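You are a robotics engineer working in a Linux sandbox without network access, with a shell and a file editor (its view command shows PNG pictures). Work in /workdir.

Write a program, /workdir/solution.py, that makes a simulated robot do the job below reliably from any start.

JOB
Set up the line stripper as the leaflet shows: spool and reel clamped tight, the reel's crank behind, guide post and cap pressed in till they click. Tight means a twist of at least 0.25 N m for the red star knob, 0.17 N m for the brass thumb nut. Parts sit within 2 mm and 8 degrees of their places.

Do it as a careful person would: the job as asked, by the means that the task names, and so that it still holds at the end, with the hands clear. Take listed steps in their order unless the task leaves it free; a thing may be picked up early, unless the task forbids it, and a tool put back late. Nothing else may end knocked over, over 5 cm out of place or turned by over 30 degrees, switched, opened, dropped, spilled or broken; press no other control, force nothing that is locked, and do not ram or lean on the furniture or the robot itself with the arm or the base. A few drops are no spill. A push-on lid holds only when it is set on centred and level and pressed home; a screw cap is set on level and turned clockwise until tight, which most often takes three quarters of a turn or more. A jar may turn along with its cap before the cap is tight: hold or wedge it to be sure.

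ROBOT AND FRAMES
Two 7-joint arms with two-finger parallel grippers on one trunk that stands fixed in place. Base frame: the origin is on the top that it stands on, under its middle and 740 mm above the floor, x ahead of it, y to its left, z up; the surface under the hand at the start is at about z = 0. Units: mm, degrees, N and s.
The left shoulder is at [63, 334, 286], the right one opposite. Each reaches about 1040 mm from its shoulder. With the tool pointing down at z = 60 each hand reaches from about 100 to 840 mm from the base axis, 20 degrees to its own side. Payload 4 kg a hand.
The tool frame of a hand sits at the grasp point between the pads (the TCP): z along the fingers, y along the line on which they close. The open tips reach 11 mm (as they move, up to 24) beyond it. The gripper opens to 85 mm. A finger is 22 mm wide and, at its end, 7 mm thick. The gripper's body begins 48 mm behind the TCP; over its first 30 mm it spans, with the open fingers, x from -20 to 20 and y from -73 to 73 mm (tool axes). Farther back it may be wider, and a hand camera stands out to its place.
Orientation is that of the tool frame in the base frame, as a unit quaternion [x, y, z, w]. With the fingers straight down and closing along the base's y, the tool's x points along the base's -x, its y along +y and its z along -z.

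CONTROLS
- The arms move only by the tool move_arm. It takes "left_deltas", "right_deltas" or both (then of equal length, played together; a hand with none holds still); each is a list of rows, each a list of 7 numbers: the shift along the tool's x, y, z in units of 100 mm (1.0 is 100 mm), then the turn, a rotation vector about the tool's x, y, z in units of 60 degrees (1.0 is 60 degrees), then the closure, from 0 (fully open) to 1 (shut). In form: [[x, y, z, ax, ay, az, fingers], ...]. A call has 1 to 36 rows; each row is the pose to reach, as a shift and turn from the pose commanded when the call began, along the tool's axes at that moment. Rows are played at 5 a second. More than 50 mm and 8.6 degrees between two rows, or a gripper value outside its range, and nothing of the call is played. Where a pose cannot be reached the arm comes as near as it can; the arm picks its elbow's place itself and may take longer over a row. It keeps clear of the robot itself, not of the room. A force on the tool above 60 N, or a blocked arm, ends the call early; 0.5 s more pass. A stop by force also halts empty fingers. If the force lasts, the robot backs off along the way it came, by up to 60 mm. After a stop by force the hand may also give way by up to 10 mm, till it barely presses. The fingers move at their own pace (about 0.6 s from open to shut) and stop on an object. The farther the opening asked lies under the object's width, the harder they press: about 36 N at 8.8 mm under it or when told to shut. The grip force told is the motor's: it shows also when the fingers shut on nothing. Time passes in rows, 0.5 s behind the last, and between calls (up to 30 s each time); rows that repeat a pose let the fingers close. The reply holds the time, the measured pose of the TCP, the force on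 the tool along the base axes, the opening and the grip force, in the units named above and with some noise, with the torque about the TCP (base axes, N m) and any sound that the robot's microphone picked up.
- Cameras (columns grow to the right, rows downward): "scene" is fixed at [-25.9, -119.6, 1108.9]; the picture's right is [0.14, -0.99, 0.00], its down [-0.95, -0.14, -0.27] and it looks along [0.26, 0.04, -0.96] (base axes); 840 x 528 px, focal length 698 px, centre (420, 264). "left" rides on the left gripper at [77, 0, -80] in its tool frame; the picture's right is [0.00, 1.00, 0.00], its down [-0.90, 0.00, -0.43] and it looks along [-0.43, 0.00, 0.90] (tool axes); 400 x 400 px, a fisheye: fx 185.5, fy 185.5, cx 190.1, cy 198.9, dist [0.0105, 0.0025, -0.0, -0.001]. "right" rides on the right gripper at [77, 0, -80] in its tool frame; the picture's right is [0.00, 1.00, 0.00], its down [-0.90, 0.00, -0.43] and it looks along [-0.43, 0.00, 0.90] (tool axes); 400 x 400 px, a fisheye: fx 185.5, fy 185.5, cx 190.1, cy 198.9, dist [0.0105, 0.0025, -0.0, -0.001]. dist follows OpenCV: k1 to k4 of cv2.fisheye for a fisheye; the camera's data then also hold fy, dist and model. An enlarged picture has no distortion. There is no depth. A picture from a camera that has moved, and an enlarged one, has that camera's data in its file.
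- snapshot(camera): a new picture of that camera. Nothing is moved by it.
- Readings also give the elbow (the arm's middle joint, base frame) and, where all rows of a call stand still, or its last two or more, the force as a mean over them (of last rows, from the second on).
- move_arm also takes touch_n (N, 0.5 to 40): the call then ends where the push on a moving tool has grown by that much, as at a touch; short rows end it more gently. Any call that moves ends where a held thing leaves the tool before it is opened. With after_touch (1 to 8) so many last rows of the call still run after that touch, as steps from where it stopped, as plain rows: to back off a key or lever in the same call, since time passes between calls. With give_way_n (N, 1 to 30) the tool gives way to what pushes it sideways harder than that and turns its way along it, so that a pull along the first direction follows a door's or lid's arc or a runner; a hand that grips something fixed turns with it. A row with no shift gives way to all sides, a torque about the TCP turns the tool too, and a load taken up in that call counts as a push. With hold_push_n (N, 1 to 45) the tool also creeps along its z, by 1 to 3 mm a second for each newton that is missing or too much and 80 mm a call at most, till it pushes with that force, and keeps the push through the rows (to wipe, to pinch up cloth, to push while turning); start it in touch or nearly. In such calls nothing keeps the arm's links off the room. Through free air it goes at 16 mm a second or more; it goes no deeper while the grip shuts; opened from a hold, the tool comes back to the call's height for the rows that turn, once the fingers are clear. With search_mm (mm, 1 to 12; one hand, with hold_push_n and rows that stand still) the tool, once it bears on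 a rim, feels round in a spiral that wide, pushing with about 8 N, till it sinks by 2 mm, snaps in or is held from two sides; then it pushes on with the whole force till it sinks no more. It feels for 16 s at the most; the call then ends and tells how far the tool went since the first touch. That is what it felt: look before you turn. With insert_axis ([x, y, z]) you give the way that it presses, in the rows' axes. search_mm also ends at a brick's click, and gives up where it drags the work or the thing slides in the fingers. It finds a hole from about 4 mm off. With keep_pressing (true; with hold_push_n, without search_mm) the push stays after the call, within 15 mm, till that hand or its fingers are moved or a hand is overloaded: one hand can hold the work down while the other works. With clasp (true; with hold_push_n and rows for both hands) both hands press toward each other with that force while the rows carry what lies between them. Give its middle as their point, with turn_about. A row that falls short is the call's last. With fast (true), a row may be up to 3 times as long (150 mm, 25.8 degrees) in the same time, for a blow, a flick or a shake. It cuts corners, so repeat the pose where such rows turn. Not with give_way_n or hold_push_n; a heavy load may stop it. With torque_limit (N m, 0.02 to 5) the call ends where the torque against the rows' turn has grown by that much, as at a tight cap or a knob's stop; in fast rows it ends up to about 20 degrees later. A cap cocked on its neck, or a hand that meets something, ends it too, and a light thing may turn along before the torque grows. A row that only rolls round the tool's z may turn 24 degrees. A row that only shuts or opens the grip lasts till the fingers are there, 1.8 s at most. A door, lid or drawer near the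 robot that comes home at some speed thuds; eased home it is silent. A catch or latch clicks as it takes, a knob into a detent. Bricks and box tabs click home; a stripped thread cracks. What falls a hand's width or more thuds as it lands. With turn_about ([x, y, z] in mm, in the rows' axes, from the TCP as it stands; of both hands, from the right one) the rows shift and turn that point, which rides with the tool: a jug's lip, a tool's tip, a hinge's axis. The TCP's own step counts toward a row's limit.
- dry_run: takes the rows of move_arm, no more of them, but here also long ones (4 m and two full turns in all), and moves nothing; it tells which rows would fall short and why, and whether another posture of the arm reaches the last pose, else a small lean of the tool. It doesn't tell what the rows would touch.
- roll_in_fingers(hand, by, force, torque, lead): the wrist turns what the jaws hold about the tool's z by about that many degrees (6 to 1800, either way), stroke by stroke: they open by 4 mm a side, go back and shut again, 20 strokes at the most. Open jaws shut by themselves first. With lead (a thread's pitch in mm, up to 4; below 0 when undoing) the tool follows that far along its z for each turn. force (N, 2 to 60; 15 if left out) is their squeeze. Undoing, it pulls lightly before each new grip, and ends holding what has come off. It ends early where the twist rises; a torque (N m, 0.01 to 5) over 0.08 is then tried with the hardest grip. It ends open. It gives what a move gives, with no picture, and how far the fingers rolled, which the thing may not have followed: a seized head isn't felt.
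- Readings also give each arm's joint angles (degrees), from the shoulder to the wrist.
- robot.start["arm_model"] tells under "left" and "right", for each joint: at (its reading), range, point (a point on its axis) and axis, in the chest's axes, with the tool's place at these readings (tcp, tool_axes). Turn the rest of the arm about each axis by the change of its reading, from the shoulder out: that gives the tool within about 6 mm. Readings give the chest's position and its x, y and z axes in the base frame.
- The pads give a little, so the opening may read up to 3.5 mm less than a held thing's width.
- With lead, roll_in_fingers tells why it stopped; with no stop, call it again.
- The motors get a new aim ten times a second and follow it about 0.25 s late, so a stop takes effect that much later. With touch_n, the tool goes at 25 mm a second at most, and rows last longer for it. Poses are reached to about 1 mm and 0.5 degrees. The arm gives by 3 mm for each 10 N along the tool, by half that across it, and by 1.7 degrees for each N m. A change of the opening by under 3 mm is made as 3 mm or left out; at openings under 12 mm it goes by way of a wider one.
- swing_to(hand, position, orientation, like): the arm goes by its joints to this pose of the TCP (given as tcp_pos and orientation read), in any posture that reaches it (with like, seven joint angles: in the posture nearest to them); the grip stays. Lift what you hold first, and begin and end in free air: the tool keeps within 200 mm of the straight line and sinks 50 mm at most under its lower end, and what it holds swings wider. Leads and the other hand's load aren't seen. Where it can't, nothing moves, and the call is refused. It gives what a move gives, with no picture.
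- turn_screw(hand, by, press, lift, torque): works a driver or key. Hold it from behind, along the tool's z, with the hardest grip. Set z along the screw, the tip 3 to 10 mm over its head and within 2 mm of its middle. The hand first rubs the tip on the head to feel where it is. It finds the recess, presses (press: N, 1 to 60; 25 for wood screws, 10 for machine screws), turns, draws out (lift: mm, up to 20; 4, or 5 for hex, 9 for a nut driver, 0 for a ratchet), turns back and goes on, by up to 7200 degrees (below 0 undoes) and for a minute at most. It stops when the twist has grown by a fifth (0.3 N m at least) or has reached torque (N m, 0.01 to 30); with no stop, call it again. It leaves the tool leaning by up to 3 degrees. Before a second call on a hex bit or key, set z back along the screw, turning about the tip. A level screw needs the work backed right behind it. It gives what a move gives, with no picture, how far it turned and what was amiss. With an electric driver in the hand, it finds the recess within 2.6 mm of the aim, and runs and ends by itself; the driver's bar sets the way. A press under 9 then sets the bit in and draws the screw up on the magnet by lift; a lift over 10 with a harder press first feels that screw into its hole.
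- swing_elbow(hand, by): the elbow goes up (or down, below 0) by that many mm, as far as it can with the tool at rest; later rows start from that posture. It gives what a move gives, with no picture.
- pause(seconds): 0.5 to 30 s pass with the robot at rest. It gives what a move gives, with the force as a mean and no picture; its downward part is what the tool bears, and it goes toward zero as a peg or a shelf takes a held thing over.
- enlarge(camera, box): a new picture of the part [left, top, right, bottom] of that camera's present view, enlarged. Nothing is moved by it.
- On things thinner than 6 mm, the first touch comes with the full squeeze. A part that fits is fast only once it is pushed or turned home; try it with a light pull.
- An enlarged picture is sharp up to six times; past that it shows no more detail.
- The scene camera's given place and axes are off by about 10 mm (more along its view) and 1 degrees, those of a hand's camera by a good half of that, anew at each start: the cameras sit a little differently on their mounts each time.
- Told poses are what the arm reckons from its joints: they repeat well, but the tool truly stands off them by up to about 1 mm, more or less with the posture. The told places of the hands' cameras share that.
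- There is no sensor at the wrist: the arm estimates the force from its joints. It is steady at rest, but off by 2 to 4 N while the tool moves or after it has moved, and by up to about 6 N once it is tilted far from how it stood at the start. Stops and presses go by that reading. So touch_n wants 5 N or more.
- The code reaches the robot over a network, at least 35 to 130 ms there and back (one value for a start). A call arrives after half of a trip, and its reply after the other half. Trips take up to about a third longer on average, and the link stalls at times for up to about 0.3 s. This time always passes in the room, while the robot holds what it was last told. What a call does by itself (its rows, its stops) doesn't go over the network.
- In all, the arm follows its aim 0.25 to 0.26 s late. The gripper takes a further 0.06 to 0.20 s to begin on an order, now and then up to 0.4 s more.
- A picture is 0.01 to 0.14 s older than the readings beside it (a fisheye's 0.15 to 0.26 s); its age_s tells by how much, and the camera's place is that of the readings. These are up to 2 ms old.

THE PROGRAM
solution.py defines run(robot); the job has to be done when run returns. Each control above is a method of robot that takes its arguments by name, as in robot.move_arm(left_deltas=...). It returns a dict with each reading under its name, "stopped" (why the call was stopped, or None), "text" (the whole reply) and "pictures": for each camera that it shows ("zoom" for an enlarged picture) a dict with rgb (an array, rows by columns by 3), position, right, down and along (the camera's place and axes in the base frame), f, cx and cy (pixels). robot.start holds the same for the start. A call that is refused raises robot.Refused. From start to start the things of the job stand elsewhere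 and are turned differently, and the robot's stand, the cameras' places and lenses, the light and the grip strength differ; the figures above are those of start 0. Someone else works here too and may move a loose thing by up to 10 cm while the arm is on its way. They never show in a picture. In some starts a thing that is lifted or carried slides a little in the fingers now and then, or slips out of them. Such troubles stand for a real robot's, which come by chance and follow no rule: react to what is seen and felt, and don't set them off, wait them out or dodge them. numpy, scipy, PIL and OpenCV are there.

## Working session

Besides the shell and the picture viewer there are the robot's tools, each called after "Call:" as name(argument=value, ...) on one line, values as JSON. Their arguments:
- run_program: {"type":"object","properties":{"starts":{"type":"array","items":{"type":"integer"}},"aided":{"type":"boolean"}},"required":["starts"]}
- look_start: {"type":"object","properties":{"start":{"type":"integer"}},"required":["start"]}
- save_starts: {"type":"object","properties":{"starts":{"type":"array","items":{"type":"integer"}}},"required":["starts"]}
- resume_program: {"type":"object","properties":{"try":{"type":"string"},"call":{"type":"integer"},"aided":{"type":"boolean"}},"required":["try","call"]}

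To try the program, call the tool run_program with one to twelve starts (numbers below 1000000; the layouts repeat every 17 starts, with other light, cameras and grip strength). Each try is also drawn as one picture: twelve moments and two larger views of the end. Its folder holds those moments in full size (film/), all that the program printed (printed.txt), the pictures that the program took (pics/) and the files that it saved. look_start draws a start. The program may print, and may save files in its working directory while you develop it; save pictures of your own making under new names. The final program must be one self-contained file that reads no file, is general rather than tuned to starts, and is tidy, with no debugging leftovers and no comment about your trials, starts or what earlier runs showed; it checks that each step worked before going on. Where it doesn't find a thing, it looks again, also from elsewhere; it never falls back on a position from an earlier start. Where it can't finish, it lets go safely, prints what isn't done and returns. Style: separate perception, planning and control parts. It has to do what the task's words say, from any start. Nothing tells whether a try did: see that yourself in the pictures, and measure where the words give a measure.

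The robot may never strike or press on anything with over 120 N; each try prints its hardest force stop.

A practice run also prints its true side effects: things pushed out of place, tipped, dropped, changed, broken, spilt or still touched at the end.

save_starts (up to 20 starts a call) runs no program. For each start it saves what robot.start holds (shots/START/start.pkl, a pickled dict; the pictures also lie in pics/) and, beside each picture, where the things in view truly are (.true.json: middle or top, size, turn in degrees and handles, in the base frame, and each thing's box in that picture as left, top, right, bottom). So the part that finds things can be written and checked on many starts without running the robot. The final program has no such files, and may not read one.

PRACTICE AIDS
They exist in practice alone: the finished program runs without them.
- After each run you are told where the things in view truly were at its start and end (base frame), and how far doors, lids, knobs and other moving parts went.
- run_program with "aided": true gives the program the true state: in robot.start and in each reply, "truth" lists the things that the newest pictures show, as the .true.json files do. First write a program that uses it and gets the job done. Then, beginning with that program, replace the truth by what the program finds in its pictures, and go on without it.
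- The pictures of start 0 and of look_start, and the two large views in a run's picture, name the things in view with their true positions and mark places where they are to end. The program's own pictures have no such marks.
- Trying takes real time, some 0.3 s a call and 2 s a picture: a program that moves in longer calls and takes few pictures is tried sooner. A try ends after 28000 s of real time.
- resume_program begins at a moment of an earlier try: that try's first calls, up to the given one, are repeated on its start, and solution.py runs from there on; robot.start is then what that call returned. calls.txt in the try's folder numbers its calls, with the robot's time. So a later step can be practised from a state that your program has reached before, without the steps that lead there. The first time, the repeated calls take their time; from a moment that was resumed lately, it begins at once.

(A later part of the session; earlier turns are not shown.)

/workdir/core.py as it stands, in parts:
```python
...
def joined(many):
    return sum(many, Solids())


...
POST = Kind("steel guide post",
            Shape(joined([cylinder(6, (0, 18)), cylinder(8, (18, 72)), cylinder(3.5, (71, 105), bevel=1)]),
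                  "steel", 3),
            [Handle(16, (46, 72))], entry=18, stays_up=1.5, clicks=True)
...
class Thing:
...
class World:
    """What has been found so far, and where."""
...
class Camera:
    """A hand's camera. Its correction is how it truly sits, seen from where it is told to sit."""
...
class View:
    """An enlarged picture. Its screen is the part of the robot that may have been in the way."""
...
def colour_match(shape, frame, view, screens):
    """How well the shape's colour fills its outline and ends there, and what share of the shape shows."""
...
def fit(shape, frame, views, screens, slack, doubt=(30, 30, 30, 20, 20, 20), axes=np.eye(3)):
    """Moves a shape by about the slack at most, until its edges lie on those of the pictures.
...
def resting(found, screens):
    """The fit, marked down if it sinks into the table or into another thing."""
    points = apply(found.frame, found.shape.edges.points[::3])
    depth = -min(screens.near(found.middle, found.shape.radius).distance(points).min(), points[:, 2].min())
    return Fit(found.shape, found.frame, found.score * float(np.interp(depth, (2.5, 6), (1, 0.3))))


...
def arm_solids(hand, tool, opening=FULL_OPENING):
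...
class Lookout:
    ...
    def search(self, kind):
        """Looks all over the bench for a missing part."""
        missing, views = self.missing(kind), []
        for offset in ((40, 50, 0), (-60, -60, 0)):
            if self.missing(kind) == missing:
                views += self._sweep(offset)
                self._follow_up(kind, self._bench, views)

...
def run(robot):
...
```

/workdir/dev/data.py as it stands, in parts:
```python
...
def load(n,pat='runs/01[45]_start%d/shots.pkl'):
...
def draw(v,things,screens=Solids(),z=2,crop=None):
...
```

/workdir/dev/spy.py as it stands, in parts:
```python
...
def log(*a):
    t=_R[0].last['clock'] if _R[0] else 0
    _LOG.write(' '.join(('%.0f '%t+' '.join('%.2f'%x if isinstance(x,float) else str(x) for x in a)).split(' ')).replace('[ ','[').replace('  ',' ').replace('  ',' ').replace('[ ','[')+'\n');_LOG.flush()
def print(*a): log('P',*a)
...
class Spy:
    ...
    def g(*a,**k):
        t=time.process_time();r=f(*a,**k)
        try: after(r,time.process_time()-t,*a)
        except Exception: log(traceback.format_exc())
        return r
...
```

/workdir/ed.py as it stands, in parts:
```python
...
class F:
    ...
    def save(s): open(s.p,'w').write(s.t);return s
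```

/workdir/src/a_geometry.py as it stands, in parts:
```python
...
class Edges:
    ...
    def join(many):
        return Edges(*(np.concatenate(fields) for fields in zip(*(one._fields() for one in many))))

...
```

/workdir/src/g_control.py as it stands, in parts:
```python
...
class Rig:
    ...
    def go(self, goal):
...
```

Call:
run_program(starts=[0,3,4,6,14,16], aided=true)

```text
start 0: the program ran to its end; ended at 3361 s after 1668 calls; force stops 0; side effects: none; picture: runs/018_start0/film.png
truly, at the start (base frame, mm): silver drive plate middle [293.0, 362.0, 15.0], turned 67.0 degrees; cream take-up spool middle [484.0, 352.0, 50.0], turned 150.0 degrees; black clamp disc middle [194.0, 123.0, 14.0], turned -134.0 degrees; brass guide roller middle [486.0, 23.0, 15.0], turned -91.0 degrees; small braid reel middle [347.0, -375.0, 59.0], turned -67.0 degrees; black foot clamp middle [240.0, -390.0, 15.0], turned -67.0 degrees; black foot clamp middle [277.0, -478.0, 15.0], turned -67.0 degrees; red star knob middle [421.0, 203.0, 8.0], turned 5.0 degrees; steel guide post middle [437.0, 68.0, 65.0], turned -93.0 degrees; blue roller cap middle [432.0, -140.0, 8.0], turned -44.0 degrees; brass thumb nut middle [443.0, -234.0, 7.0], turned 128.0 degrees; brass thumb nut middle [369.0, -486.0, 17.0], turned 43.0 degrees; leaflet middle [594.0, 0.0, 133.0], turned -90.0 degrees; parts board middle [297.0, -418.0, 8.0], turned -67.0 degrees; parts board middle [433.0, -2.0, 15.0], turned -93.0 degrees
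truly, at the end (base frame, mm): silver drive plate middle [285.0, 155.0, 65.0], turned 89.0 degrees; cream take-up spool middle [285.0, 155.0, 110.0], turned 91.0 degrees; black clamp disc middle [285.0, 156.0, 155.0], turned 164.0 degrees; brass guide roller middle [486.0, 15.0, 15.0], turned -95.0 degrees; small braid reel middle [278.0, -104.0, 71.0], turned -90.0 degrees; black foot clamp middle [260.0, -23.0, 33.0], turned -90.0 degrees; black foot clamp middle [261.0, -187.0, 33.0], turned -91.0 degrees; red star knob middle [285.0, 155.0, 168.0], turned -19.0 degrees; steel guide post middle [468.0, 33.0, 11.0], turned -36.0 degrees; blue roller cap middle [263.0, 21.0, 21.0], turned -148.0 degrees; brass thumb nut middle [260.0, -23.0, 45.0], turned 130.0 degrees; brass thumb nut middle [260.0, -187.0, 45.0], turned 76.0 degrees; parts board middle [297.0, -418.0, 8.0], turned -67.0 degrees; parts board middle [391.0, 398.0, 5.0], turned -84.0 degrees; rinse bottle middle [413.0, 690.0, 52.0], turned -90.0 degrees; washer tin middle [341.0, 680.0, 21.0], turned -90.0 degrees

start 3: the program ran to its end; ended at 3836 s after 2061 calls; force stops 0; side effects: none; picture: runs/018_start3/film.png
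truly, at the start (base frame, mm): silver drive plate middle [343.0, 205.0, 14.0], turned -77.0 degrees; cream take-up spool middle [460.0, 256.0, 50.0], turned 101.0 degrees; black clamp disc middle [144.0, 73.0, 5.0], turned 148.0 degrees; brass guide roller middle [431.0, 136.0, 10.0], turned 65.0 degrees; small braid reel middle [472.0, -436.0, 59.0], turned -94.0 degrees; black foot clamp middle [369.0, -401.0, 15.0], turned -94.0 degrees; black foot clamp middle [362.0, -497.0, 15.0], turned -94.0 degrees; red star knob middle [277.0, 462.0, 8.0], turned 27.0 degrees; steel guide post middle [412.0, 37.0, 65.0], turned -85.0 degrees; blue roller cap middle [445.0, -167.0, 8.0], turned 130.0 degrees; brass thumb nut middle [337.0, -337.0, 9.0], turned -27.0 degrees; brass thumb nut middle [173.0, -457.0, 7.0], turned 144.0 degrees; leaflet middle [585.0, -75.0, 133.0], turned -89.0 degrees; parts board middle [419.0, -33.0, 15.0], turned -85.0 degrees; parts board middle [360.0, 310.0, 5.0], turned -90.0 degrees
truly, at the end (base frame, mm): silver drive plate middle [285.0, 105.0, 65.0], turned -90.0 degrees; cream take-up spool middle [319.0, 235.0, 62.0], turned 96.0 degrees; black clamp disc middle [285.0, 105.0, 154.0], turned 135.0 degrees; brass guide roller middle [331.0, -2.0, 46.0], turned 9.0 degrees; small braid reel middle [278.0, -154.0, 71.0], turned -90.0 degrees; black foot clamp middle [260.0, -73.0, 33.0], turned -90.0 degrees; black foot clamp middle [260.0, -237.0, 33.0], turned -89.0 degrees; red star knob middle [285.0, 105.0, 167.0], turned 72.0 degrees; steel guide post middle [412.0, 37.0, 65.0], turned -84.0 degrees; blue roller cap middle [331.0, 0.0, 64.0], turned -101.0 degrees; brass thumb nut middle [260.0, -73.0, 45.0], turned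 -44.0 degrees; brass thumb nut middle [260.0, -237.0, 45.0], turned 135.0 degrees; rinse bottle middle [413.0, 640.0, 52.0], turned -90.0 degrees; parts board middle [408.0, -452.0, 8.0], turned -94.0 degrees; washer tin middle [341.0, 630.0, 21.0], turned -90.0 degrees; parts board middle [360.0, 310.0, 5.0], turned -90.0 degrees

start 4: the program ran to its end; ended at 3128 s after 1608 calls; force stops 0; side effects: none; picture: runs/018_start4/film.png
truly, at the start (base frame, mm): silver drive plate middle [179.0, -99.0, 11.0], turned 127.0 degrees; cream take-up spool middle [295.0, 153.0, 50.0], turned -22.0 degrees; black clamp disc middle [118.0, 126.0, 15.0], turned -137.0 degrees; brass guide roller middle [180.0, -299.0, 15.0], turned 91.0 degrees; small braid reel middle [527.0, -537.0, 59.0], turned 34.0 degrees; black foot clamp middle [382.0, -511.0, 15.0], turned -88.0 degrees; black foot clamp middle [369.0, -594.0, 15.0], turned -10.0 degrees; red star knob middle [571.0, 92.0, 8.0], turned -62.0 degrees; steel guide post middle [444.0, -34.0, 65.0], turned -90.0 degrees; blue roller cap middle [439.0, -174.0, 18.0], turned -70.0 degrees; brass thumb nut middle [191.0, -683.0, 7.0], turned -13.0 degrees; brass thumb nut middle [306.0, -699.0, 7.0], turned 72.0 degrees; leaflet middle [591.0, -195.0, 133.0], turned -90.0 degrees; parts board middle [426.0, -557.0, 8.0], turned -88.0 degrees; parts board middle [443.0, -104.0, 15.0], turned -90.0 degrees
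truly, at the end (base frame, mm): silver drive plate middle [285.0, -45.0, 65.0], turned 90.0 degrees; cream take-up spool middle [285.0, -45.0, 110.0], turned 0.0 degrees; black clamp disc middle [285.0, -45.0, 155.0], turned -19.0 degrees; brass guide roller middle [180.0, -299.0, 15.0], turned 91.0 degrees; small braid reel middle [277.0, -304.0, 71.0], turned -90.0 degrees; black foot clamp middle [260.0, -222.0, 33.0], turned -90.0 degrees; black foot clamp middle [260.0, -386.0, 33.0], turned -89.0 degrees; red star knob middle [285.0, -45.0, 168.0], turned -139.0 degrees; steel guide post middle [444.0, -34.0, 65.0], turned -90.0 degrees; blue roller cap middle [429.0, -278.0, 8.0], turned 18.0 degrees; brass thumb nut middle [260.0, -223.0, 45.0], turned 35.0 degrees; brass thumb nut middle [260.0, -387.0, 45.0], turned 62.0 degrees; rinse bottle middle [413.0, 490.0, 52.0], turned -90.0 degrees; washer tin middle [341.0, 480.0, 21.0], turned -90.0 degrees; grease tub middle [341.0, 565.0, 24.0], turned -90.0 degrees; oil bottle middle [413.0, 575.0, 35.0], turned -90.0 degrees

start 6: the program ran to its end; ended at 3720 s after 2112 calls; force stops 0; side effects: none; picture: runs/018_start6/film.png
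truly, at the start (base frame, mm): silver drive plate middle [65.0, 119.0, 5.0], turned 83.0 degrees; cream take-up spool middle [374.0, 477.0, 50.0], turned -154.0 degrees; black clamp disc middle [312.0, 627.0, 15.0], turned -66.0 degrees; brass guide roller middle [256.0, 146.0, 22.0], turned 11.0 degrees; small braid reel middle [427.0, -220.0, 59.0], turned -83.0 degrees; black foot clamp middle [326.0, -230.0, 15.0], turned 143.0 degrees; black foot clamp middle [346.0, -312.0, 15.0], turned 103.0 degrees; red star knob middle [138.0, 512.0, 8.0], turned 87.0 degrees; steel guide post middle [385.0, 232.0, 65.0], turned -90.0 degrees; blue roller cap middle [388.0, 62.0, 18.0], turned 101.0 degrees; brass thumb nut middle [373.0, -17.0, 7.0], turned -43.0 degrees; brass thumb nut middle [275.0, -93.0, 7.0], turned 104.0 degrees; leaflet middle [538.0, 148.0, 133.0], turned -93.0 degrees; parts board middle [384.0, 162.0, 15.0], turned -90.0 degrees; parts board middle [368.0, -247.0, 8.0], turned -83.0 degrees
truly, at the end (base frame, mm): silver drive plate middle [235.0, 305.0, 65.0], turned 0.0 degrees; cream take-up spool middle [235.0, 305.0, 110.0], turned 180.0 degrees; black clamp disc middle [235.0, 305.0, 155.0], turned -80.0 degrees; brass guide roller middle [280.0, 203.0, 46.0], turned 5.0 degrees; small braid reel middle [227.0, 45.0, 71.0], turned -90.0 degrees; black foot clamp middle [210.0, 127.0, 33.0], turned -90.0 degrees; black foot clamp middle [210.0, -37.0, 33.0], turned 92.0 degrees; red star knob middle [235.0, 305.0, 168.0], turned 41.0 degrees; steel guide post middle [385.0, 232.0, 65.0], turned -90.0 degrees; blue roller cap middle [281.0, 200.0, 64.0], turned 101.0 degrees; brass thumb nut middle [210.0, 127.0, 45.0], turned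 -13.0 degrees; brass thumb nut middle [210.0, -37.0, 45.0], turned 76.0 degrees; parts board middle [324.0, 550.0, 5.0], turned -104.0 degrees; parts board middle [368.0, -247.0, 8.0], turned -83.0 degrees; rinse bottle middle [363.0, 840.0, 52.0], turned -90.0 degrees

start 14: the program ran to its end; ended at 3413 s after 2119 calls; force stops 0; side effects: none; picture: runs/018_start14/film.png
truly, at the start (base frame, mm): silver drive plate middle [246.0, 164.0, 17.0], turned 89.0 degrees; cream take-up spool middle [528.0, 421.0, 50.0], turned -128.0 degrees; black clamp disc middle [232.0, 537.0, 5.0], turned -5.0 degrees; brass guide roller middle [316.0, -45.0, 22.0], turned 124.0 degrees; small braid reel middle [351.0, -262.0, 59.0], turned 51.0 degrees; black foot clamp middle [220.0, -242.0, 15.0], turned -86.0 degrees; black foot clamp middle [226.0, -338.0, 15.0], turned -86.0 degrees; red star knob middle [393.0, 563.0, 15.0], turned 160.0 degrees; steel guide post middle [428.0, 194.0, 65.0], turned -91.0 degrees; blue roller cap middle [409.0, -61.0, 8.0], turned -162.0 degrees; brass thumb nut middle [163.0, -351.0, 17.0], turned 46.0 degrees; brass thumb nut middle [231.0, -148.0, 7.0], turned -89.0 degrees; leaflet middle [594.0, 84.0, 133.0], turned -92.0 degrees; parts board middle [265.0, -287.0, 8.0], turned -86.0 degrees; parts board middle [426.0, 124.0, 15.0], turned -91.0 degrees
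truly, at the end (base frame, mm): silver drive plate middle [285.0, 255.0, 65.0], turned 90.0 degrees; cream take-up spool middle [285.0, 255.0, 110.0], turned -179.0 degrees; black clamp disc middle [285.0, 256.0, 155.0], turned -139.0 degrees; brass guide roller middle [332.0, 143.0, 46.0], turned 128.0 degrees; small braid reel middle [277.0, -5.0, 71.0], turned -90.0 degrees; black foot clamp middle [260.0, 77.0, 33.0], turned -91.0 degrees; black foot clamp middle [260.0, -87.0, 33.0], turned 90.0 degrees; red star knob middle [285.0, 255.0, 168.0], turned 37.0 degrees; steel guide post middle [428.0, 194.0, 65.0], turned -91.0 degrees; blue roller cap middle [331.0, 150.0, 64.0], turned -157.0 degrees; brass thumb nut middle [163.0, -351.0, 17.0], turned 46.0 degrees; brass thumb nut middle [231.0, -148.0, 7.0], turned -89.0 degrees; parts board middle [265.0, -287.0, 8.0], turned -86.0 degrees; parts board middle [456.0, 467.0, 5.0], turned -79.0 degrees; rinse bottle middle [413.0, 790.0, 52.0], turned -90.0 degrees

start 16: the program ran to its end; ended at 3646 s after 2149 calls; force stops 0; side effects: none; picture: runs/018_start16/film.png
truly, at the start (base frame, mm): silver drive plate middle [231.0, 477.0, 5.0], turned -134.0 degrees; cream take-up spool middle [365.0, 186.0, 47.0], turned -15.0 degrees; black clamp disc middle [196.0, 367.0, 15.0], turned -11.0 degrees; brass guide roller middle [265.0, -32.0, 22.0], turned 96.0 degrees; small braid reel middle [460.0, -419.0, 59.0], turned 121.0 degrees; black foot clamp middle [309.0, -381.0, 15.0], turned 77.0 degrees; black foot clamp middle [315.0, -462.0, 15.0], turned -92.0 degrees; red star knob middle [276.0, 349.0, 18.0], turned -2.0 degrees; steel guide post middle [396.0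, 44.0, 65.0], turned -99.0 degrees; blue roller cap middle [370.0, -94.0, 18.0], turned -79.0 degrees; brass thumb nut middle [112.0, -477.0, 7.0], turned 56.0 degrees; brass thumb nut middle [184.0, -295.0, 7.0], turned 82.0 degrees; leaflet middle [544.0, -50.0, 133.0], turned -90.0 degrees; parts board middle [385.0, -25.0, 15.0], turned -99.0 degrees; parts board middle [310.0, 310.0, 5.0], turned -90.0 degrees; parts board middle [359.0, -416.0, 8.0], turned -92.0 degrees
truly, at the end (base frame, mm): silver drive plate middle [235.0, 105.0, 65.0], turned -90.0 degrees; cream take-up spool middle [235.0, 105.0, 110.0], turned 1.0 degrees; black clamp disc middle [235.0, 106.0, 155.0], turned 4.0 degrees; brass guide roller middle [279.0, 0.0, 46.0], turned 106.0 degrees; small braid reel middle [228.0, -154.0, 71.0], turned -90.0 degrees; black foot clamp middle [210.0, -73.0, 33.0], turned 90.0 degrees; black foot clamp middle [210.0, -237.0, 33.0], turned -90.0 degrees; red star knob middle [235.0, 105.0, 168.0], turned -22.0 degrees; steel guide post middle [396.0, 44.0, 65.0], turned -99.0 degrees; blue roller cap middle [280.0, 1.0, 64.0], turned -100.0 degrees; brass thumb nut middle [112.0, -477.0, 7.0], turned 56.0 degrees; brass thumb nut middle [184.0, -295.0, 7.0], turned 82.0 degrees; rinse bottle middle [363.0, 640.0, 52.0], turned -90.0 degrees; parts board middle [359.0, -416.0, 8.0], turned -92.0 degrees; washer tin middle [291.0, 630.0, 21.0], turned -90.0 degrees
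```

```bash
cd /workdir && cat > sum.sh <<'EOF'
# usage: sh sum.sh RUN  -> compact progress of each start
for d in runs/$1_start*; do echo "== $d"; grep -E '^[0-9]+ (P|M|!)' $d/log.txt | sed -E 's/ P / /; s/The [a-z]+ [a-z-]+ ([a-z]+) is fitted\./+\1/; s/Trying again: (the )?//; s/The [a-z]+ [a-z]+ ([a-z]+) has taken a twist of/tw/; s/ N m\.//; s/Traceback.*//; s/(silver drive|cream take-up|black clamp|red star|steel guide|brass guide|blue roller|small braid|black foot|brass thumb) //g' | awk '{t=$1;$1="";if($0==p){n++}else{if(n>1)printf "x%d",n; printf " |%s%s",t,$0;n=1};p=$0} END{print ""}' | cut -c1-${2:-1500}; done
EOF
cat > lg.sh <<'EOF'
# usage: sh lg.sh RUN START T0 T1 [pattern]
awk -v a=$3 -v b=$4 '$1+0>=a && $1+0<=b' runs/$1_start$2/log.txt | grep -v "go.swing\|go.follow" | grep -E "${5:-.}" | sed -E 's/stopped( in row [0-9]+)? \((left|right) hand\): (the )?//; s/force on the tool changed.*/touch/; s/; the comm.*//; s/(silver drive|cream take-up|black clamp|red star|steel guide|brass guide|blue roller|small braid|black foot|brass thumb) //g; s/\. /  /g; s/\.\]/]/g; s/ +/ /g; s/ \]/]/g' | cut -c1-190
EOF
sh sum.sh 018
```

```text
== runs/018_start0
 |235 +plate |287 +spool |343 +disc |618 tw 0.23 |627 +knob |906 post was no longer in its place. |1122 no post is to be seen.x2 |1764 post was no longer in its place. |1972 no post is to be seen.x2 |2191 !FAILED |2191 +post |2318 M post [437. 68. 65.] [417. 101. 65.] |2318 M parts board [433. -2. 15.] [424. 27. 15.] |2322 M post [417. 101. 65.] [405. 114. 65.] |2322 M parts board [424. 27. 15.] [409. 42. 15.] |2326 M roller [486. 23. 15.] [486. 15. 15.] |2326 M post [405. 114. 65.] [468. 33. 11.] |2326 M parts board [409. 42. 15.] [415. 47. 15.] |2550 !FAILED |2550 +roller |2615 cap was no longer in its place. |2619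 there is no way to take the cap.x4 |2633 !FAILED |2633 +cap |2708 +reel |2820 +clampx2 |3135 tw 0.29 |3146 +nut |3348 tw 0.20 |3354 +nut |3361 Not fitted: clamp, nut, nut. |3361 wall 03:57:53 3867.76
== runs/018_start14
 |210 +plate |254 +spool |298 +disc |595 tw 0.07 |599 +knob |846 post was no longer in its place. |1018 no post is to be seen.x5 |1687 !FAILED |1687 +post |1985 roller was no longer in its place. |2167 no roller is to be seen.x4 |2600 !FAILED |2600 +roller |2720 cap was no longer in its place. |2778 no cap is to be seen.x4 |2945 !FAILED |2945 +cap |3034 +reel |3131 +clampx2 |3273 there is no way to take the nut.x6 |3336 !FAILED |3336 +nut |3347 there is no way to take the nut.x6 |3407 !FAILED |3407 +nut |3413 Not fitted: reel, clamp, clamp, nut, nut. |3413 wall 03:59:13 3947.74
== runs/018_start16
 |207 plate was no longer in its place. |256 +plate |311 +spool |368 +disc |655 tw 0.06 |663 +knob |898 post was no longer in its place. |982 A view is left out: the right arm has no free way. |1064 no post is to be seen.x2 |1348 A view is left out: the right arm has no free way. |1444 no post is to be seen.x3 |1790 !FAILED |1790 +post |2088 roller was no longer in its place. |2238 no roller is to be seen.x4 |2799 !FAILED |2799 +roller |2969 cap was no longer in its place. |3048 no cap is to be seen.x4 |3288 !FAILED |3288 +cap |3365 +reel |3420 +clampx2 |3534 there is no way to take the nut.x6 |3581 !FAILED |3581 +nut |3596 there is no way to take the nut.x6 |3640 !FAILED |3640 +nut |3646 Not fitted: reel, clamp, clamp, nut, nut. |3646 wall 03:59:44 3970.36
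== runs/018_start3
 |229 +plate |266 spool has slipped out. |304 there is no way to take the spool.x5 |334 !FAILED |334 +spool |414 +disc |737 tw 0.14 |745 +knob |990 post was no longer in its place. |1184 no post is to be seen.x5 |1936 !FAILED |1936 +post |2209 roller was no longer in its place. |2370 no roller is to be seen.x3 |2838 !FAILED |2838 +roller |3110 cap was no longer in its place. |3197 no cap is to be seen.x2 |3265 !FAILED |3265 +cap |3319 +reel |3368 +clampx2 |3627 tw 0.26 |3634 +nut |3820 tw 0.27 |3830 +nut |3836 Not fitted: clamp, clamp, nut, nut. |3836 wall 04:02:23 4137.92
== runs/018_start4
 |252 +plate |306 +spool |364 +disc |654 tw 0.20 |662 +knob |926 post was no longer in its place. |1144 no post is to be seen.x5 |1977 !FAILED |1977 +post |2032 there is no way to take the roller.x6 |2074 !FAILED |2074 +roller |2150 cap was no longer in its place.x2 |2334 !FAILED |2334 +cap |2405 +reel |2449 +clampx2 |2722 !REFUSED 1452 move_arm row 1 steps farther than a row can; nothing moved |2722 left arm cannot move so: row 1 steps farther than a row can; nothing moved. |2805 tw 0.14 |2812 +nut |3119 tw 0.29 |3123 +nut |3128 Not fitted: clamp, nut, nut. |3128 wall 03:53:57 3623.87
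== runs/018_start6
 |230 +plate |289 +spool |334 +disc |600 tw 0.32 |608 +knob |850 post was no longer in its place. |1020 no post is to be seen. |1103 A view is left out: the left arm has no free way. |1202 no post is to be seen.x4 |1746 !FAILED |1746 +post |2028 roller was no longer in its place.x2 |2499 no roller is to be seen.x2 |2649 !FAILED |2649 +roller |2772 cap was no longer in its place. |2834 no cap is to be seen.x4 |3017 !FAILED |3017 +cap |3068 +reel |3115 +clampx2 |3390 !REFUSED 2001 move_arm row 1 steps farther than a row can; nothing moved |3390 right arm cannot move so: row 1 steps farther than a row can; nothing moved. |3475 tw 0.20 |3481 +nut |3704 tw 0.25 |3712 +nut |3720 Not fitted: clamp, nut, nut. |3720 wall 04:04:30 4264.17
```

```bash
cd /workdir && grep -h "F steel" runs/018_start*/log.txt | cut -c1-150 | awk 'NR%3==1' | head -12; sh lg.sh 018 14 298 600 | grep -v "tighten.set_op\|_fasten.tighten 8\|_fasten.tighten 9 " | head -60
```

```text
632 F steel guide post [435.6 66.8 62.5] y-3.0 t0.0 s 0.18 truth [437. 68. 65.] y-93.0 t0 [335, 337]
681 F steel guide post [679.5 148.4 58.6] y176.3 t175.2 s 0.15 truth [437. 68. 65.] y-93.0 t0 [362, 364, 369]
765 F steel guide post [436.7 68.3 62.5] y-3.0 t0.0 s 0.16 truth [437. 68. 65.] y-93.0 t0 [416, 418, 420]
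796 F steel guide post [506.4 147.5 15.8] y90.3 t88.8 s 0.33 truth [437. 68. 65.] y-93.0 t0 [434, 436, 438]
892 F steel guide post [533.1 -210.3 51.8] y-175.7 t148.8 s 0.14 truth [437. 68. 65.] y-93.0 t0 [487, 489, 491]
972 F steel guide post [506.8 147.4 32.4] y-92.8 t121.2 s 0.25 truth [437. 68. 65.] y-93.0 t0 [532, 534, 536]
1064 F steel guide post [436.2 68.3 62.5] y0.0 t0.0 s 0.18 truth [437. 68. 65.] y-93.0 t0 [586, 588, 590]
1122 F steel guide post [656. -209.2 34.3] y-171.7 t50.6 s 0.13 truth [437. 68. 65.] y-93.0 t0 [610, 612, 614]
1204 F steel guide post [517. -202.4 56.7] y-169.2 t176.8 s 0.19 truth [437. 68. 65.] y-93.0 t0 [655, 657, 659]
1326 F steel guide post [526.6 201. 56.7] y163.7 t146.3 s 0.26 truth [437. 68. 65.] y-93.0 t0 [712, 716, 718]
1406 F steel guide post [436.5 69. 62.5] y-3.0 t0.0 s 0.19 truth [437. 68. 65.] y-93.0 t0 [759, 761, 763]
1439 F steel guide post [505.2 58.8 6.6] y-90.0 t89.3 s 0.45 truth [437. 68. 65.] y-93.0 t0 [778, 780, 782]
298 F disc [285.4 255.6 155.6] y-135.3 t0.2 s 0.82 truth [285 256 155] y-140.0 t0 [157, 159]
298 STATE 159
298 P The disc is fitted.
306 F knob [393.2 564.4 13.4] y-24.9 t33.0 s 0.74 truth [393 563 15] y160.0 t33 [162, 164]
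306 T knob 0s left 19 o53.5 [390.9 575.4 30.6] y-84.9 t33.0 -> [285.3 255.2 197.5] y-180.0 t0.0
308 c165 l _take.set_opening 1 [315.9 630.4 138.4] y-40.1 t19.9 f [1 -1 0] tq -0.07 w53.1 g0 q3 -1 
310 C True [393.3 564.4 13.5] y-24.9 t33.0
315 c168 l reach_down.feel 21 [391.3 575.7 31.1] y-84.8 t33.3 f [0 -2 2] tq 0.00 w53.1 g0 q3 -4 
317 c169 l grip.set_opening 2 [391.3 575.8 31.2] y-84.8 t33.3 f [1 -2 3] tq 0.01 w39.7 g42 q3 -4 
317 H knob d [-0.2 -0.5 0.6] [-0 -0.6 -0] s 0.69 at [394.2 564.4 13.1] truth [393 563 15] y160.0 t33 170
319 c171 l lift.feel 10 [391.4 575.6 55.8] y-84.8 t33.3 f [0 -2 2] tq -0.10 w39.7 g42 q3 -4 
325 H knob d [0.4 0.3 0.2] [0 0.2 0.2] s 0.74 at [284.9 255.1 198.3] truth [283 256 200] y60.0 t0 175
327 c176 l _put.follow 3 [285.5 254.9 209.6] y-179.8 t0.1 f [0 -1 2] tq -0.04 w39.7 g42 q3 -6 
330 c177 l lower.feel 18 [286.7 254.8 197.2] y179.7 t0.1 f [0 -2 2] tq 0.12 w39.7 g41 q3 -7 STOP touch
332 c178 l let_go.set_opening 2 [285.4 255.6 197.3] y179.7 t0.1 f [-0 -2 1] tq 0.07 w46.4 g0 q3 -6 
337 F knob [285.5 255.2 177.3] y-120.3 t0.5 s 0.75 truth [285 255 177] y60.0 t0 [181, 183]
337 T strokes ('left', '[285.3 255.2 186.3] y59.7 t0.0', 180)
339 c184 l _fasten.set_opening 1 [365.2 320.5 294.3] y-140.0 t19.8 f [-0 -2 2] tq -0.16 w51.3 g0 q3 -1 
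356 c186 l reach_down.feel 21 [285.6 255.5 185.9] y59.6 t0.1 f [-0 -2 -1] tq 0.13 w51.3 g0 q3 -5 
360 c187 l _fasten.tighten 10 [284.5 254 185.3] y-120.5 t0.3 f [-3 -4 5] tq -0.07 w39.1 g42 q3 -9 
370 c190 l _fasten.tighten 10 [284.3 253.7 185.3] y-120.8 t0.3 f [-4 -8 4] tq 0.15 w39.1 g42 q3 -10 
380 c193 l _fasten.tighten 10 [284.4 254.1 185.6] y-120.3 t0.1 f [-2 -7 4] tq 0.05 w39.7 g42 q3 -10 
389 c196 l _fasten.tighten 10 [284.2 253.2 185.3] y-120.5 t0.2 f [-6 -7 8] tq 0.08 w39.7 g41 q3 -11 
399 c199 l _fasten.tighten 10 [284.4 253.7 185.4] y-120.5 t0.3 f [-6 -8 4] tq 0.13 w39.7 g42 q3 -11 
408 c202 l _fasten.tighten 10 [284.4 253.9 185.2] y-120.5 t0.3 f [-5 -8 2] tq 0.23 w39.7 g42 q3 -12 
418 c205 l _fasten.tighten 10 [284.3 253.6 185.6] y-120.4 t0.1 f [-4 -8 4] tq 0.00 w40.0 g42 q3 -12 
428 c208 l _fasten.tighten 10 [284.4 253.6 185.3] y-120.7 t0.1 f [-5 -8 5] tq 0.21 w40.0 g41 q3 -12 
437 c211 l _fasten.tighten 10 [284.2 253.6 185.8] y-120.6 t0.1 f [-4 -7 4] tq -0.02 w40.0 g41 q3 -12 
452 c214 l _fasten.tighten 35 [284.3 253.9 186] y-120.6 t0.3 f [-6 -7 4] tq 0.01 w40.0 g41 q3 -12 
467 c217 l _fasten.tighten 35 [284.6 253.7 185.3] y-120.5 t0.4 f [-6 -8 4] tq 0.06 w40.0 g42 q3 -13 
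482 c220 l _fasten.tighten 35 [284.3 253.6 185.6] y-109.5 t0.1 f [-3 -1 6] tq -0.18 w39.7 g41 q3 -13 STOP torque grew by the amount asked
485 c222 l _fasten.tighten 6 [285.6 255.5 186.1] y10.6 t0.5 f [0 -3 1] tq -0.06 w51.6 g0 q3 -10 
487 c223 l _fasten.tighten 26 [285.7 254.8 186.3] y5.6 t0.4 f [0 -3 0] tq -0.33 w39.7 g42 q3 -10 STOP torque grew by the amount asked
488 c225 l _fasten.tighten 1 [285.7 254.8 186.2] y5.6 t0.4 f [-1 -2 0] tq 0.03 w51.3 g0 q3 -11 
490 c226 l _fasten.tighten 25 [285.7 254.7 186.6] y2.5 t0.2 f [0 1 0] tq 0.08 w39.7 g42 q3 -11 STOP torque grew by the amount asked
492 c228 l _fasten.tighten 1 [285.7 254.7 186.5] y2.9 t0.3 f [-0 -1 0] tq 0.04 w51.3 g0 q3 -11 
494 c229 l _fasten.tighten 25 [285.5 254.7 186.7] y1.1 t0.2 f [0 -2 1] tq -0.50 w39.7 g42 q3 -11 STOP torque grew by the amount asked
495 c231 l _fasten.tighten 1 [285.4 255.9 185.6] y1.8 t0.2 f [-1 -1 -0] tq 0.06 w51.3 g0 q3 -11 
497 c232 l _fasten.tighten 25 [285.6 254.9 186.3] y-0.2 t0.3 f [-1 -2 3] tq -0.41 w39.7 g42 q3 -11 STOP torque grew by the amount asked
499 c234 l _fasten.tighten 3 [285.3 255.4 186.2] y60.8 t0.3 f [-1 -2 1] tq -0.12 w51.3 g0 q3 -10 
501 c235 l _fasten.tighten 35 [285.5 255.5 186.2] y58.9 t0.1 f [-1 -1 1] tq -0.67 w39.7 g42 q3 -10 STOP torque grew by the amount asked
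503 c237 l _fasten.tighten 1 [285.5 255.5 186.2] y60.0 t0.1 f [-0 -2 1] tq 0.00 w51.3 g0 q3 -10 
504 c238 l _fasten.tighten 35 [285.6 255.7 186.3] y58.5 t0.1 f [-3 1 6] tq -0.26 w39.7 g41 q3 -10 STOP torque grew by the amount asked
506 c240 l _fasten.tighten 1 [285.6 255.7 186.2] y59.1 t0.1 f [-1 -1 1] tq 0.01 w51.3 g0 q3 -10 
508 c241 l _fasten.tighten 35 [285.3 255.2 186.3] y57.4 t0.3 f [-4 1 4] tq -0.20 w39.7 g42 q3 -10 STOP torque grew by the amount asked
510 c243 l _fasten.tighten 1 [285.3 255.2 186.3] y58.6 t0.1 f [-2 -2 1] tq 0.05 w51.3 g0 q3 -10 
511 c244 l _fasten.tighten 35 [285.4 255.4 186.4] y56.6 t0.1 f [1 -1 1] tq -0.63 w39.7 g41 q3 -10 STOP torque grew by the amount asked
513 c246 l _fasten.tighten 1 [285.4 255.4 186.3] y57.7 t0.1 f [-0 -2 1] tq -0.02 w51.3 g0 q3 -10 
514 c247 l _fasten.tighten 35 [285.6 255.7 186.4] y55.9 t0.1 f [1 -0 1] tq -0.44 w39.7 g42 q3 -10 STOP torque grew by the amount asked
516 c249 l _fasten.tighten 1 [284.4 254.5 186.1] y56.9 t0.1 f [-0 -1 0] tq -0.11 w51.3 g0 q3 -10 
518 c250 l _fasten.tighten 35 [284.8 255 186.2] y55.0 t0.1 f [1 -0 -0] tq -0.06 w39.7 g42 q3 -10 STOP torque grew by the amount asked
520 c252 l _fasten.tighten 1 [284.8 255 186.2] y56.1 t0.1 f [0 -1 -1] tq 0.18 w51.3 g0 q3 -10 
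521 c253 l _fasten.tighten 34 [285.2 255 186.4] y54.3 t0.1 f [-1 -1 0] tq -0.58 w39.7 g42 q3 -10 STOP torque grew by the amount asked
523 c255 l _fasten.tighten 1 [285.2 255 186.3] y55.0 t0.1 f [-1 -1 0] tq 0.03 w51.3 g0 q3 -10 
525 c256 l _fasten.tighten 34 [285.3 255 186.4] y53.3 t0.1 f [-1 -1 -0] tq -0.66 w39.7 g42 q3 -10 STOP torque grew by the amount asked
526 c258 l _fasten.tighten 1 [285.3 255 186.4] y54.3 t0.1 f [-1 -1 0] tq 0.08 w51.3 g0 q3 -10 
528 c259 l _fasten.tighten 34 [285.4 255.2 186.5] y53.1 t0.2 f [-1 -1 1] tq -0.64 w39.7 g42 q3 -10 STOP torque grew by the amount asked
529 c261 l _fasten.tighten 1 [285.3 255.1 186.3] y53.7 t0.2 f [-1 -2 -0] tq 0.12 w51.3 g0 q3 -10 
531 c262 l _fasten.tighten 34 [285.6 255.3 186.4] y52.4 t0.1 f [-1 -1 0] tq -0.55 w39.7 g42 q3 -10 STOP torque grew by the amount asked
532 c264 l _fasten.tighten 1 [285.6 255.3 186.4] y53.4 t0.1 f [-1 -2 -1] tq 0.17 w51.3 g0 q3 -10 
```

```bash
cd /workdir && cat > dev/rr.py <<'EOF'
# replay helpers for spy runs
from dev.data import *
import core
class Run:
    def __init__(s,run,start):
        s.dir=f'runs/{run:03d}_start{start}';D=pickle.load(open(s.dir+'/run.pkl','rb'));s.events=D['events'];s.cams={}
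        for h,(c,b) in D['cams'].items():
            k=s.cams[h]=Camera.__new__(Camera);k.hand=h;k.correction=c;k.balance=b
        files=sorted(glob.glob(s.dir+'/pics/*_zoom.png'),key=lambda f:int(f.split('/')[-1].split('_')[0]))
        s.pics={p['call']:(p,f) for p,f in zip(D['pics'],files)}
    def view(s,call):
        p,f=s.pics[call];v=View(dict(p,rgb=cv2.imread(f)[:,:,::-1]),s.cams[p['hand']],joined(arm_solids(h,*x) for h,x in p['state'].items()));v.pic=p;v.call=call;return v
    def ev(s,what,name=''): return [e for e in s.events if e[0]==what and name in str(e[1])]
def world_from(w):
    W=World()
    for n,f,fitted in w:
        o=getattr(core,n);W.things.append(Thing(o.shape,f,o,fitted) if isinstance(o,Kind) else Thing(o,f))
    return W
EOF
cat > tmp/t.py <<'EOF'
from dev.rr import *
ims=[]
for st in (0,14,6):
    R=Run(18,st);print(len(R.pics))
    e=R.ev('refit','post')[0];W=world_from(e[4]);V=[R.view(c) for c in e[3]]
    f=fit(POST.shape,e[2],V,W.screens,4)
    print(f.middle,f.score,resting(f,W.screens).score,e[6],[colour_match(POST.shape,f.frame,v,W.screens) for v in V])
    ims+=[draw(v,[(POST.shape,f.frame)],W.screens,z=1) for v in V]
save(ims,3)
EOF
./py tmp/t.py
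```

```text
611
[435.99 67.75 65.48] 0.599935802833166 0.1799807408499498 0.1799807408499498 [(np.float64(0.9986763457470723), 0.9142857142857143), (np.float64(0.9085915416025167), 0.9482758620689655)]
980
[428.11 193.4 65.44] 0.6108737383429235 0.18326212150287705 0.18396697045735674 [(np.float64(0.9376528282307178), 0.9142857142857143), (np.float32(0.9187554), 0.875)]
904
[385.13 231.71 64.71] 0.601864179995787 0.1805592539987361 0.18114000220284562 [(np.float32(1.0), 0.9142857142857143), (np.float32(0.9205458), 0.875)]
```

```bash
cd /workdir && cat > dev/tw.py <<'EOF'
import re,sys,glob
for d in sorted(glob.glob(f'runs/{sys.argv[1]}_start*')):
    prev=None;out=[]
    for l in open(d+'/log.txt'):
        m=re.search(r'c\d+ (\w) (\S+) (\d+) .* y(\S+) t.* tq (\S+) w(\S+) g(\d+)',l)
        if m:
            if 'tighten.set_opening' in m[2] and prev: out.append(f"{float(prev[5])-float(m[5]):.2f}".replace('0.','.')+('s' if 'STOP' in prev.string else '')+("'" if int(prev[3])>26 else ''));g=prev[7];h=prev[1]
            prev=m
        if 'twist of' in l or 'REFUSED' in l:
            print(d[5:],l.split()[0],'knob' if 'knob' in l else 'nut',h,'g',g,' '.join(out if 'knob' not in l or len(sys.argv)>2 else []));out=[]
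EOF
python3 dev/tw.py 018; sh lg.sh 018 3 3440 3630 | grep -v tighten.set | head -30
```

```text
018_start0 618 knob l g 36 
018_start0 3135 nut r g 36 -.01 -.04 -.17 -.02 .02 -.05 .05 .00 -.03 -.01' .03' .10' .06' -.01' -.09s' .29'
018_start0 3348 nut r g 36 .01 -.11 .04 .14 .01 .00 .08 .02' .01' .07' .03' .20' .00s' -.08s' .12'
018_start14 595 knob l g 42 
018_start16 655 knob l g 44 
018_start3 737 knob l g 40 
018_start3 3627 nut r g 41 -.06 .01 -.03 -.01 .03 -.04 .00 -.04 -.12 -.04' -.02' .25' -.15s' .26'
018_start3 3820 nut l g 41 .05 .06 -.08 -.22 -.03 -.04 .11 .11 .03 .09 .02' .27'
018_start4 654 knob l g 37 
018_start4 2722 nut l g 38 -.12 .00 .02 .11 -.16 -.08 -.04' -.05' .04' -.04' -.12' .21' -.04s' -.10s' -.21s'
018_start4 2805 nut l g 38 -.08s' .10' .14' -.03'
018_start4 3119 nut r g 38 .03 .05 .04 .07 .03 .03 .03 .01 .05 .05 .03 .02 .03 .04 .14 .00 .01 .01 .05 .02 .02 .00 .02 .05 .03 .03 .02 -.02 .18 -.10s .10 .29
018_start6 600 knob l g 38 
018_start6 3390 nut r g 39 -.15 .04 -.12 -.13 .04 -.10 -.05 .05 .00' -.03' .03' .05' -.13s' .10' .11' -.07s'
018_start6 3475 nut r g 39 .11' .20' -.09s' -.11s' .19'
018_start6 3704 nut l g 39 .02 .00 .03 .04 .03 .03 .01 .03 .02 .01 .03' .03' .13' .25' .17'
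3443 C True [336.5 -337 9.8] y0.4 t24.2
3448 c1919 r reach_down.feel 21 [336.9 -330.9 31.5] y-89.8 t24.3 f [1 1 3] tq -0.10 w38.2 g0 q3 9 
3450 c1920 r grip.set_opening 2 [336.9 -330.9 31.6] y-89.8 t24.3 f [0 1 3] tq -0.10 w25.0 g40 q3 9 
3450 H nut d [-0.5 0.4 0] [0 -0.7 0] s 0.72 at [336.1 -336.6 9.7] truth [337 -337 9] y-28.0 t24 1921
3453 c1922 r lift.feel 10 [337.3 -331 56.8] y-89.8 t24.3 f [1 2 -1] tq -0.07 w25.0 g41 q3 6 
3459 H nut d [-0.3 0.1 0.4] [0 -0 0] s 0.76 at [260 -72.8 72.8] truth [261 -73 73] y-30.0 t1 1926
3460 c1927 r _put.follow 3 [259.3 -77 86.3] y-89.8 t0.3 f [1 -0 2] tq -0.05 w25.0 g41 q3 0 
3464 c1928 r lower.feel 18 [259.8 -76.8 74.2] y-90.4 t0.3 f [0 1 1] tq 0.07 w25.0 g41 q3 1 STOP touch
3465 c1929 r let_go.set_opening 2 [259.8 -76.8 74.1] y-90.4 t0.3 f [0 1 1] tq 0.07 w32.4 g0 q3 1 
3471 F nut [259.7 -73 51.3] y-0.4 t1.2 s 0.70 truth [260 -73 51] y-30.0 t0 [1932, 1934]
3471 T strokes ('right', '[259.9 -73.5 65.6] y149.6 t0.0', 180)
3473 c1935 r _fasten.set_opening 1 [209.9 13.2 160.1] y-60.2 t20.0 f [0 1 2] tq -0.10 w32.4 g0 q3 1 
3491 c1937 r reach_down.feel 21 [259.7 -73 65.1] y149.9 t0.0 f [0 1 3] tq 0.11 w32.4 g0 q3 -3 
3494 c1938 r _fasten.tighten 10 [259.9 -73.2 64.7] y-30.4 t0.1 f [-1 -2 4] tq 0.02 w25.0 g41 q3 70 
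3498 c1940 r _fasten.tighten 8 [260.3 -73.1 65] y150.2 t0.2 f [-1 0 0] tq -0.07 w31.6 g0 q3 -12 
3502 c1941 r _fasten.tighten 10 [260.1 -73.3 64.5] y-30.4 t0.2 f [-0 1 4] tq 0.04 w25.0 g40 q3 57 
3506 c1943 r _fasten.tighten 8 [259.9 -73.1 64.9] y150.0 t0.0 f [1 0 3] tq 0.13 w31.6 g0 q3 -17 
3510 c1944 r _fasten.tighten 10 [259.8 -73.3 64.4] y-30.5 t0.3 f [-0 -1 4] tq 0.04 w25.0 g41 q3 51 
3514 c1946 r _fasten.tighten 8 [259.9 -72.5 65] y150.0 t0.0 f [-0 2 -1] tq 0.04 w31.6 g0 q3 -18 
3518 c1947 r _fasten.tighten 10 [259.9 -72.9 64.6] y-30.5 t0.2 f [-1 0 4] tq -0.11 w25.0 g41 q3 45 
3522 c1949 r _fasten.tighten 8 [260.6 -73.3 65.4] y150.2 t0.2 f [1 0 -0] tq -0.04 w31.6 g0 q3 -21 
3526 c1950 r _fasten.tighten 10 [260.2 -73.3 64.9] y-30.4 t0.3 f [3 0 5] tq -0.01 w25.0 g40 q3 42 
3530 c1952 r _fasten.tighten 8 [259.5 -73.4 65.1] y149.9 t0.0 f [0 1 0] tq 0.03 w31.6 g0 q3 -22 
3534 c1953 r _fasten.tighten 10 [260.1 -73.2 64.9] y-30.3 t0.3 f [-1 1 4] tq 0.00 w25.0 g41 q3 39 
3538 c1955 r _fasten.tighten 8 [259.4 -72.9 65.5] y150.3 t0.3 f [1 1 1] tq -0.01 w31.6 g0 q3 -22 
3542 c1956 r _fasten.tighten 10 [259.7 -72.9 64.6] y-30.4 t0.1 f [-1 1 5] tq 0.01 w25.0 g41 q3 39 
3546 c1958 r _fasten.tighten 8 [260 -73.3 65.3] y150.1 t0.3 f [0 0 -0] tq -0.09 w31.6 g0 q3 -24 
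3550 c1959 r _fasten.tighten 10 [259.8 -72.9 64.5] y-30.5 t0.2 f [1 1 4] tq 0.01 w25.0 g40 q3 37 
3554 c1961 r _fasten.tighten 8 [259.9 -72.8 65.1] y150.2 t0.3 f [1 0 2] tq -0.04 w31.6 g0 q3 -24 
3558 c1962 r _fasten.tighten 10 [259.8 -73 64.5] y-30.5 t0.1 f [0 0 3] tq -0.04 w25.0 g40 q3 37 
```

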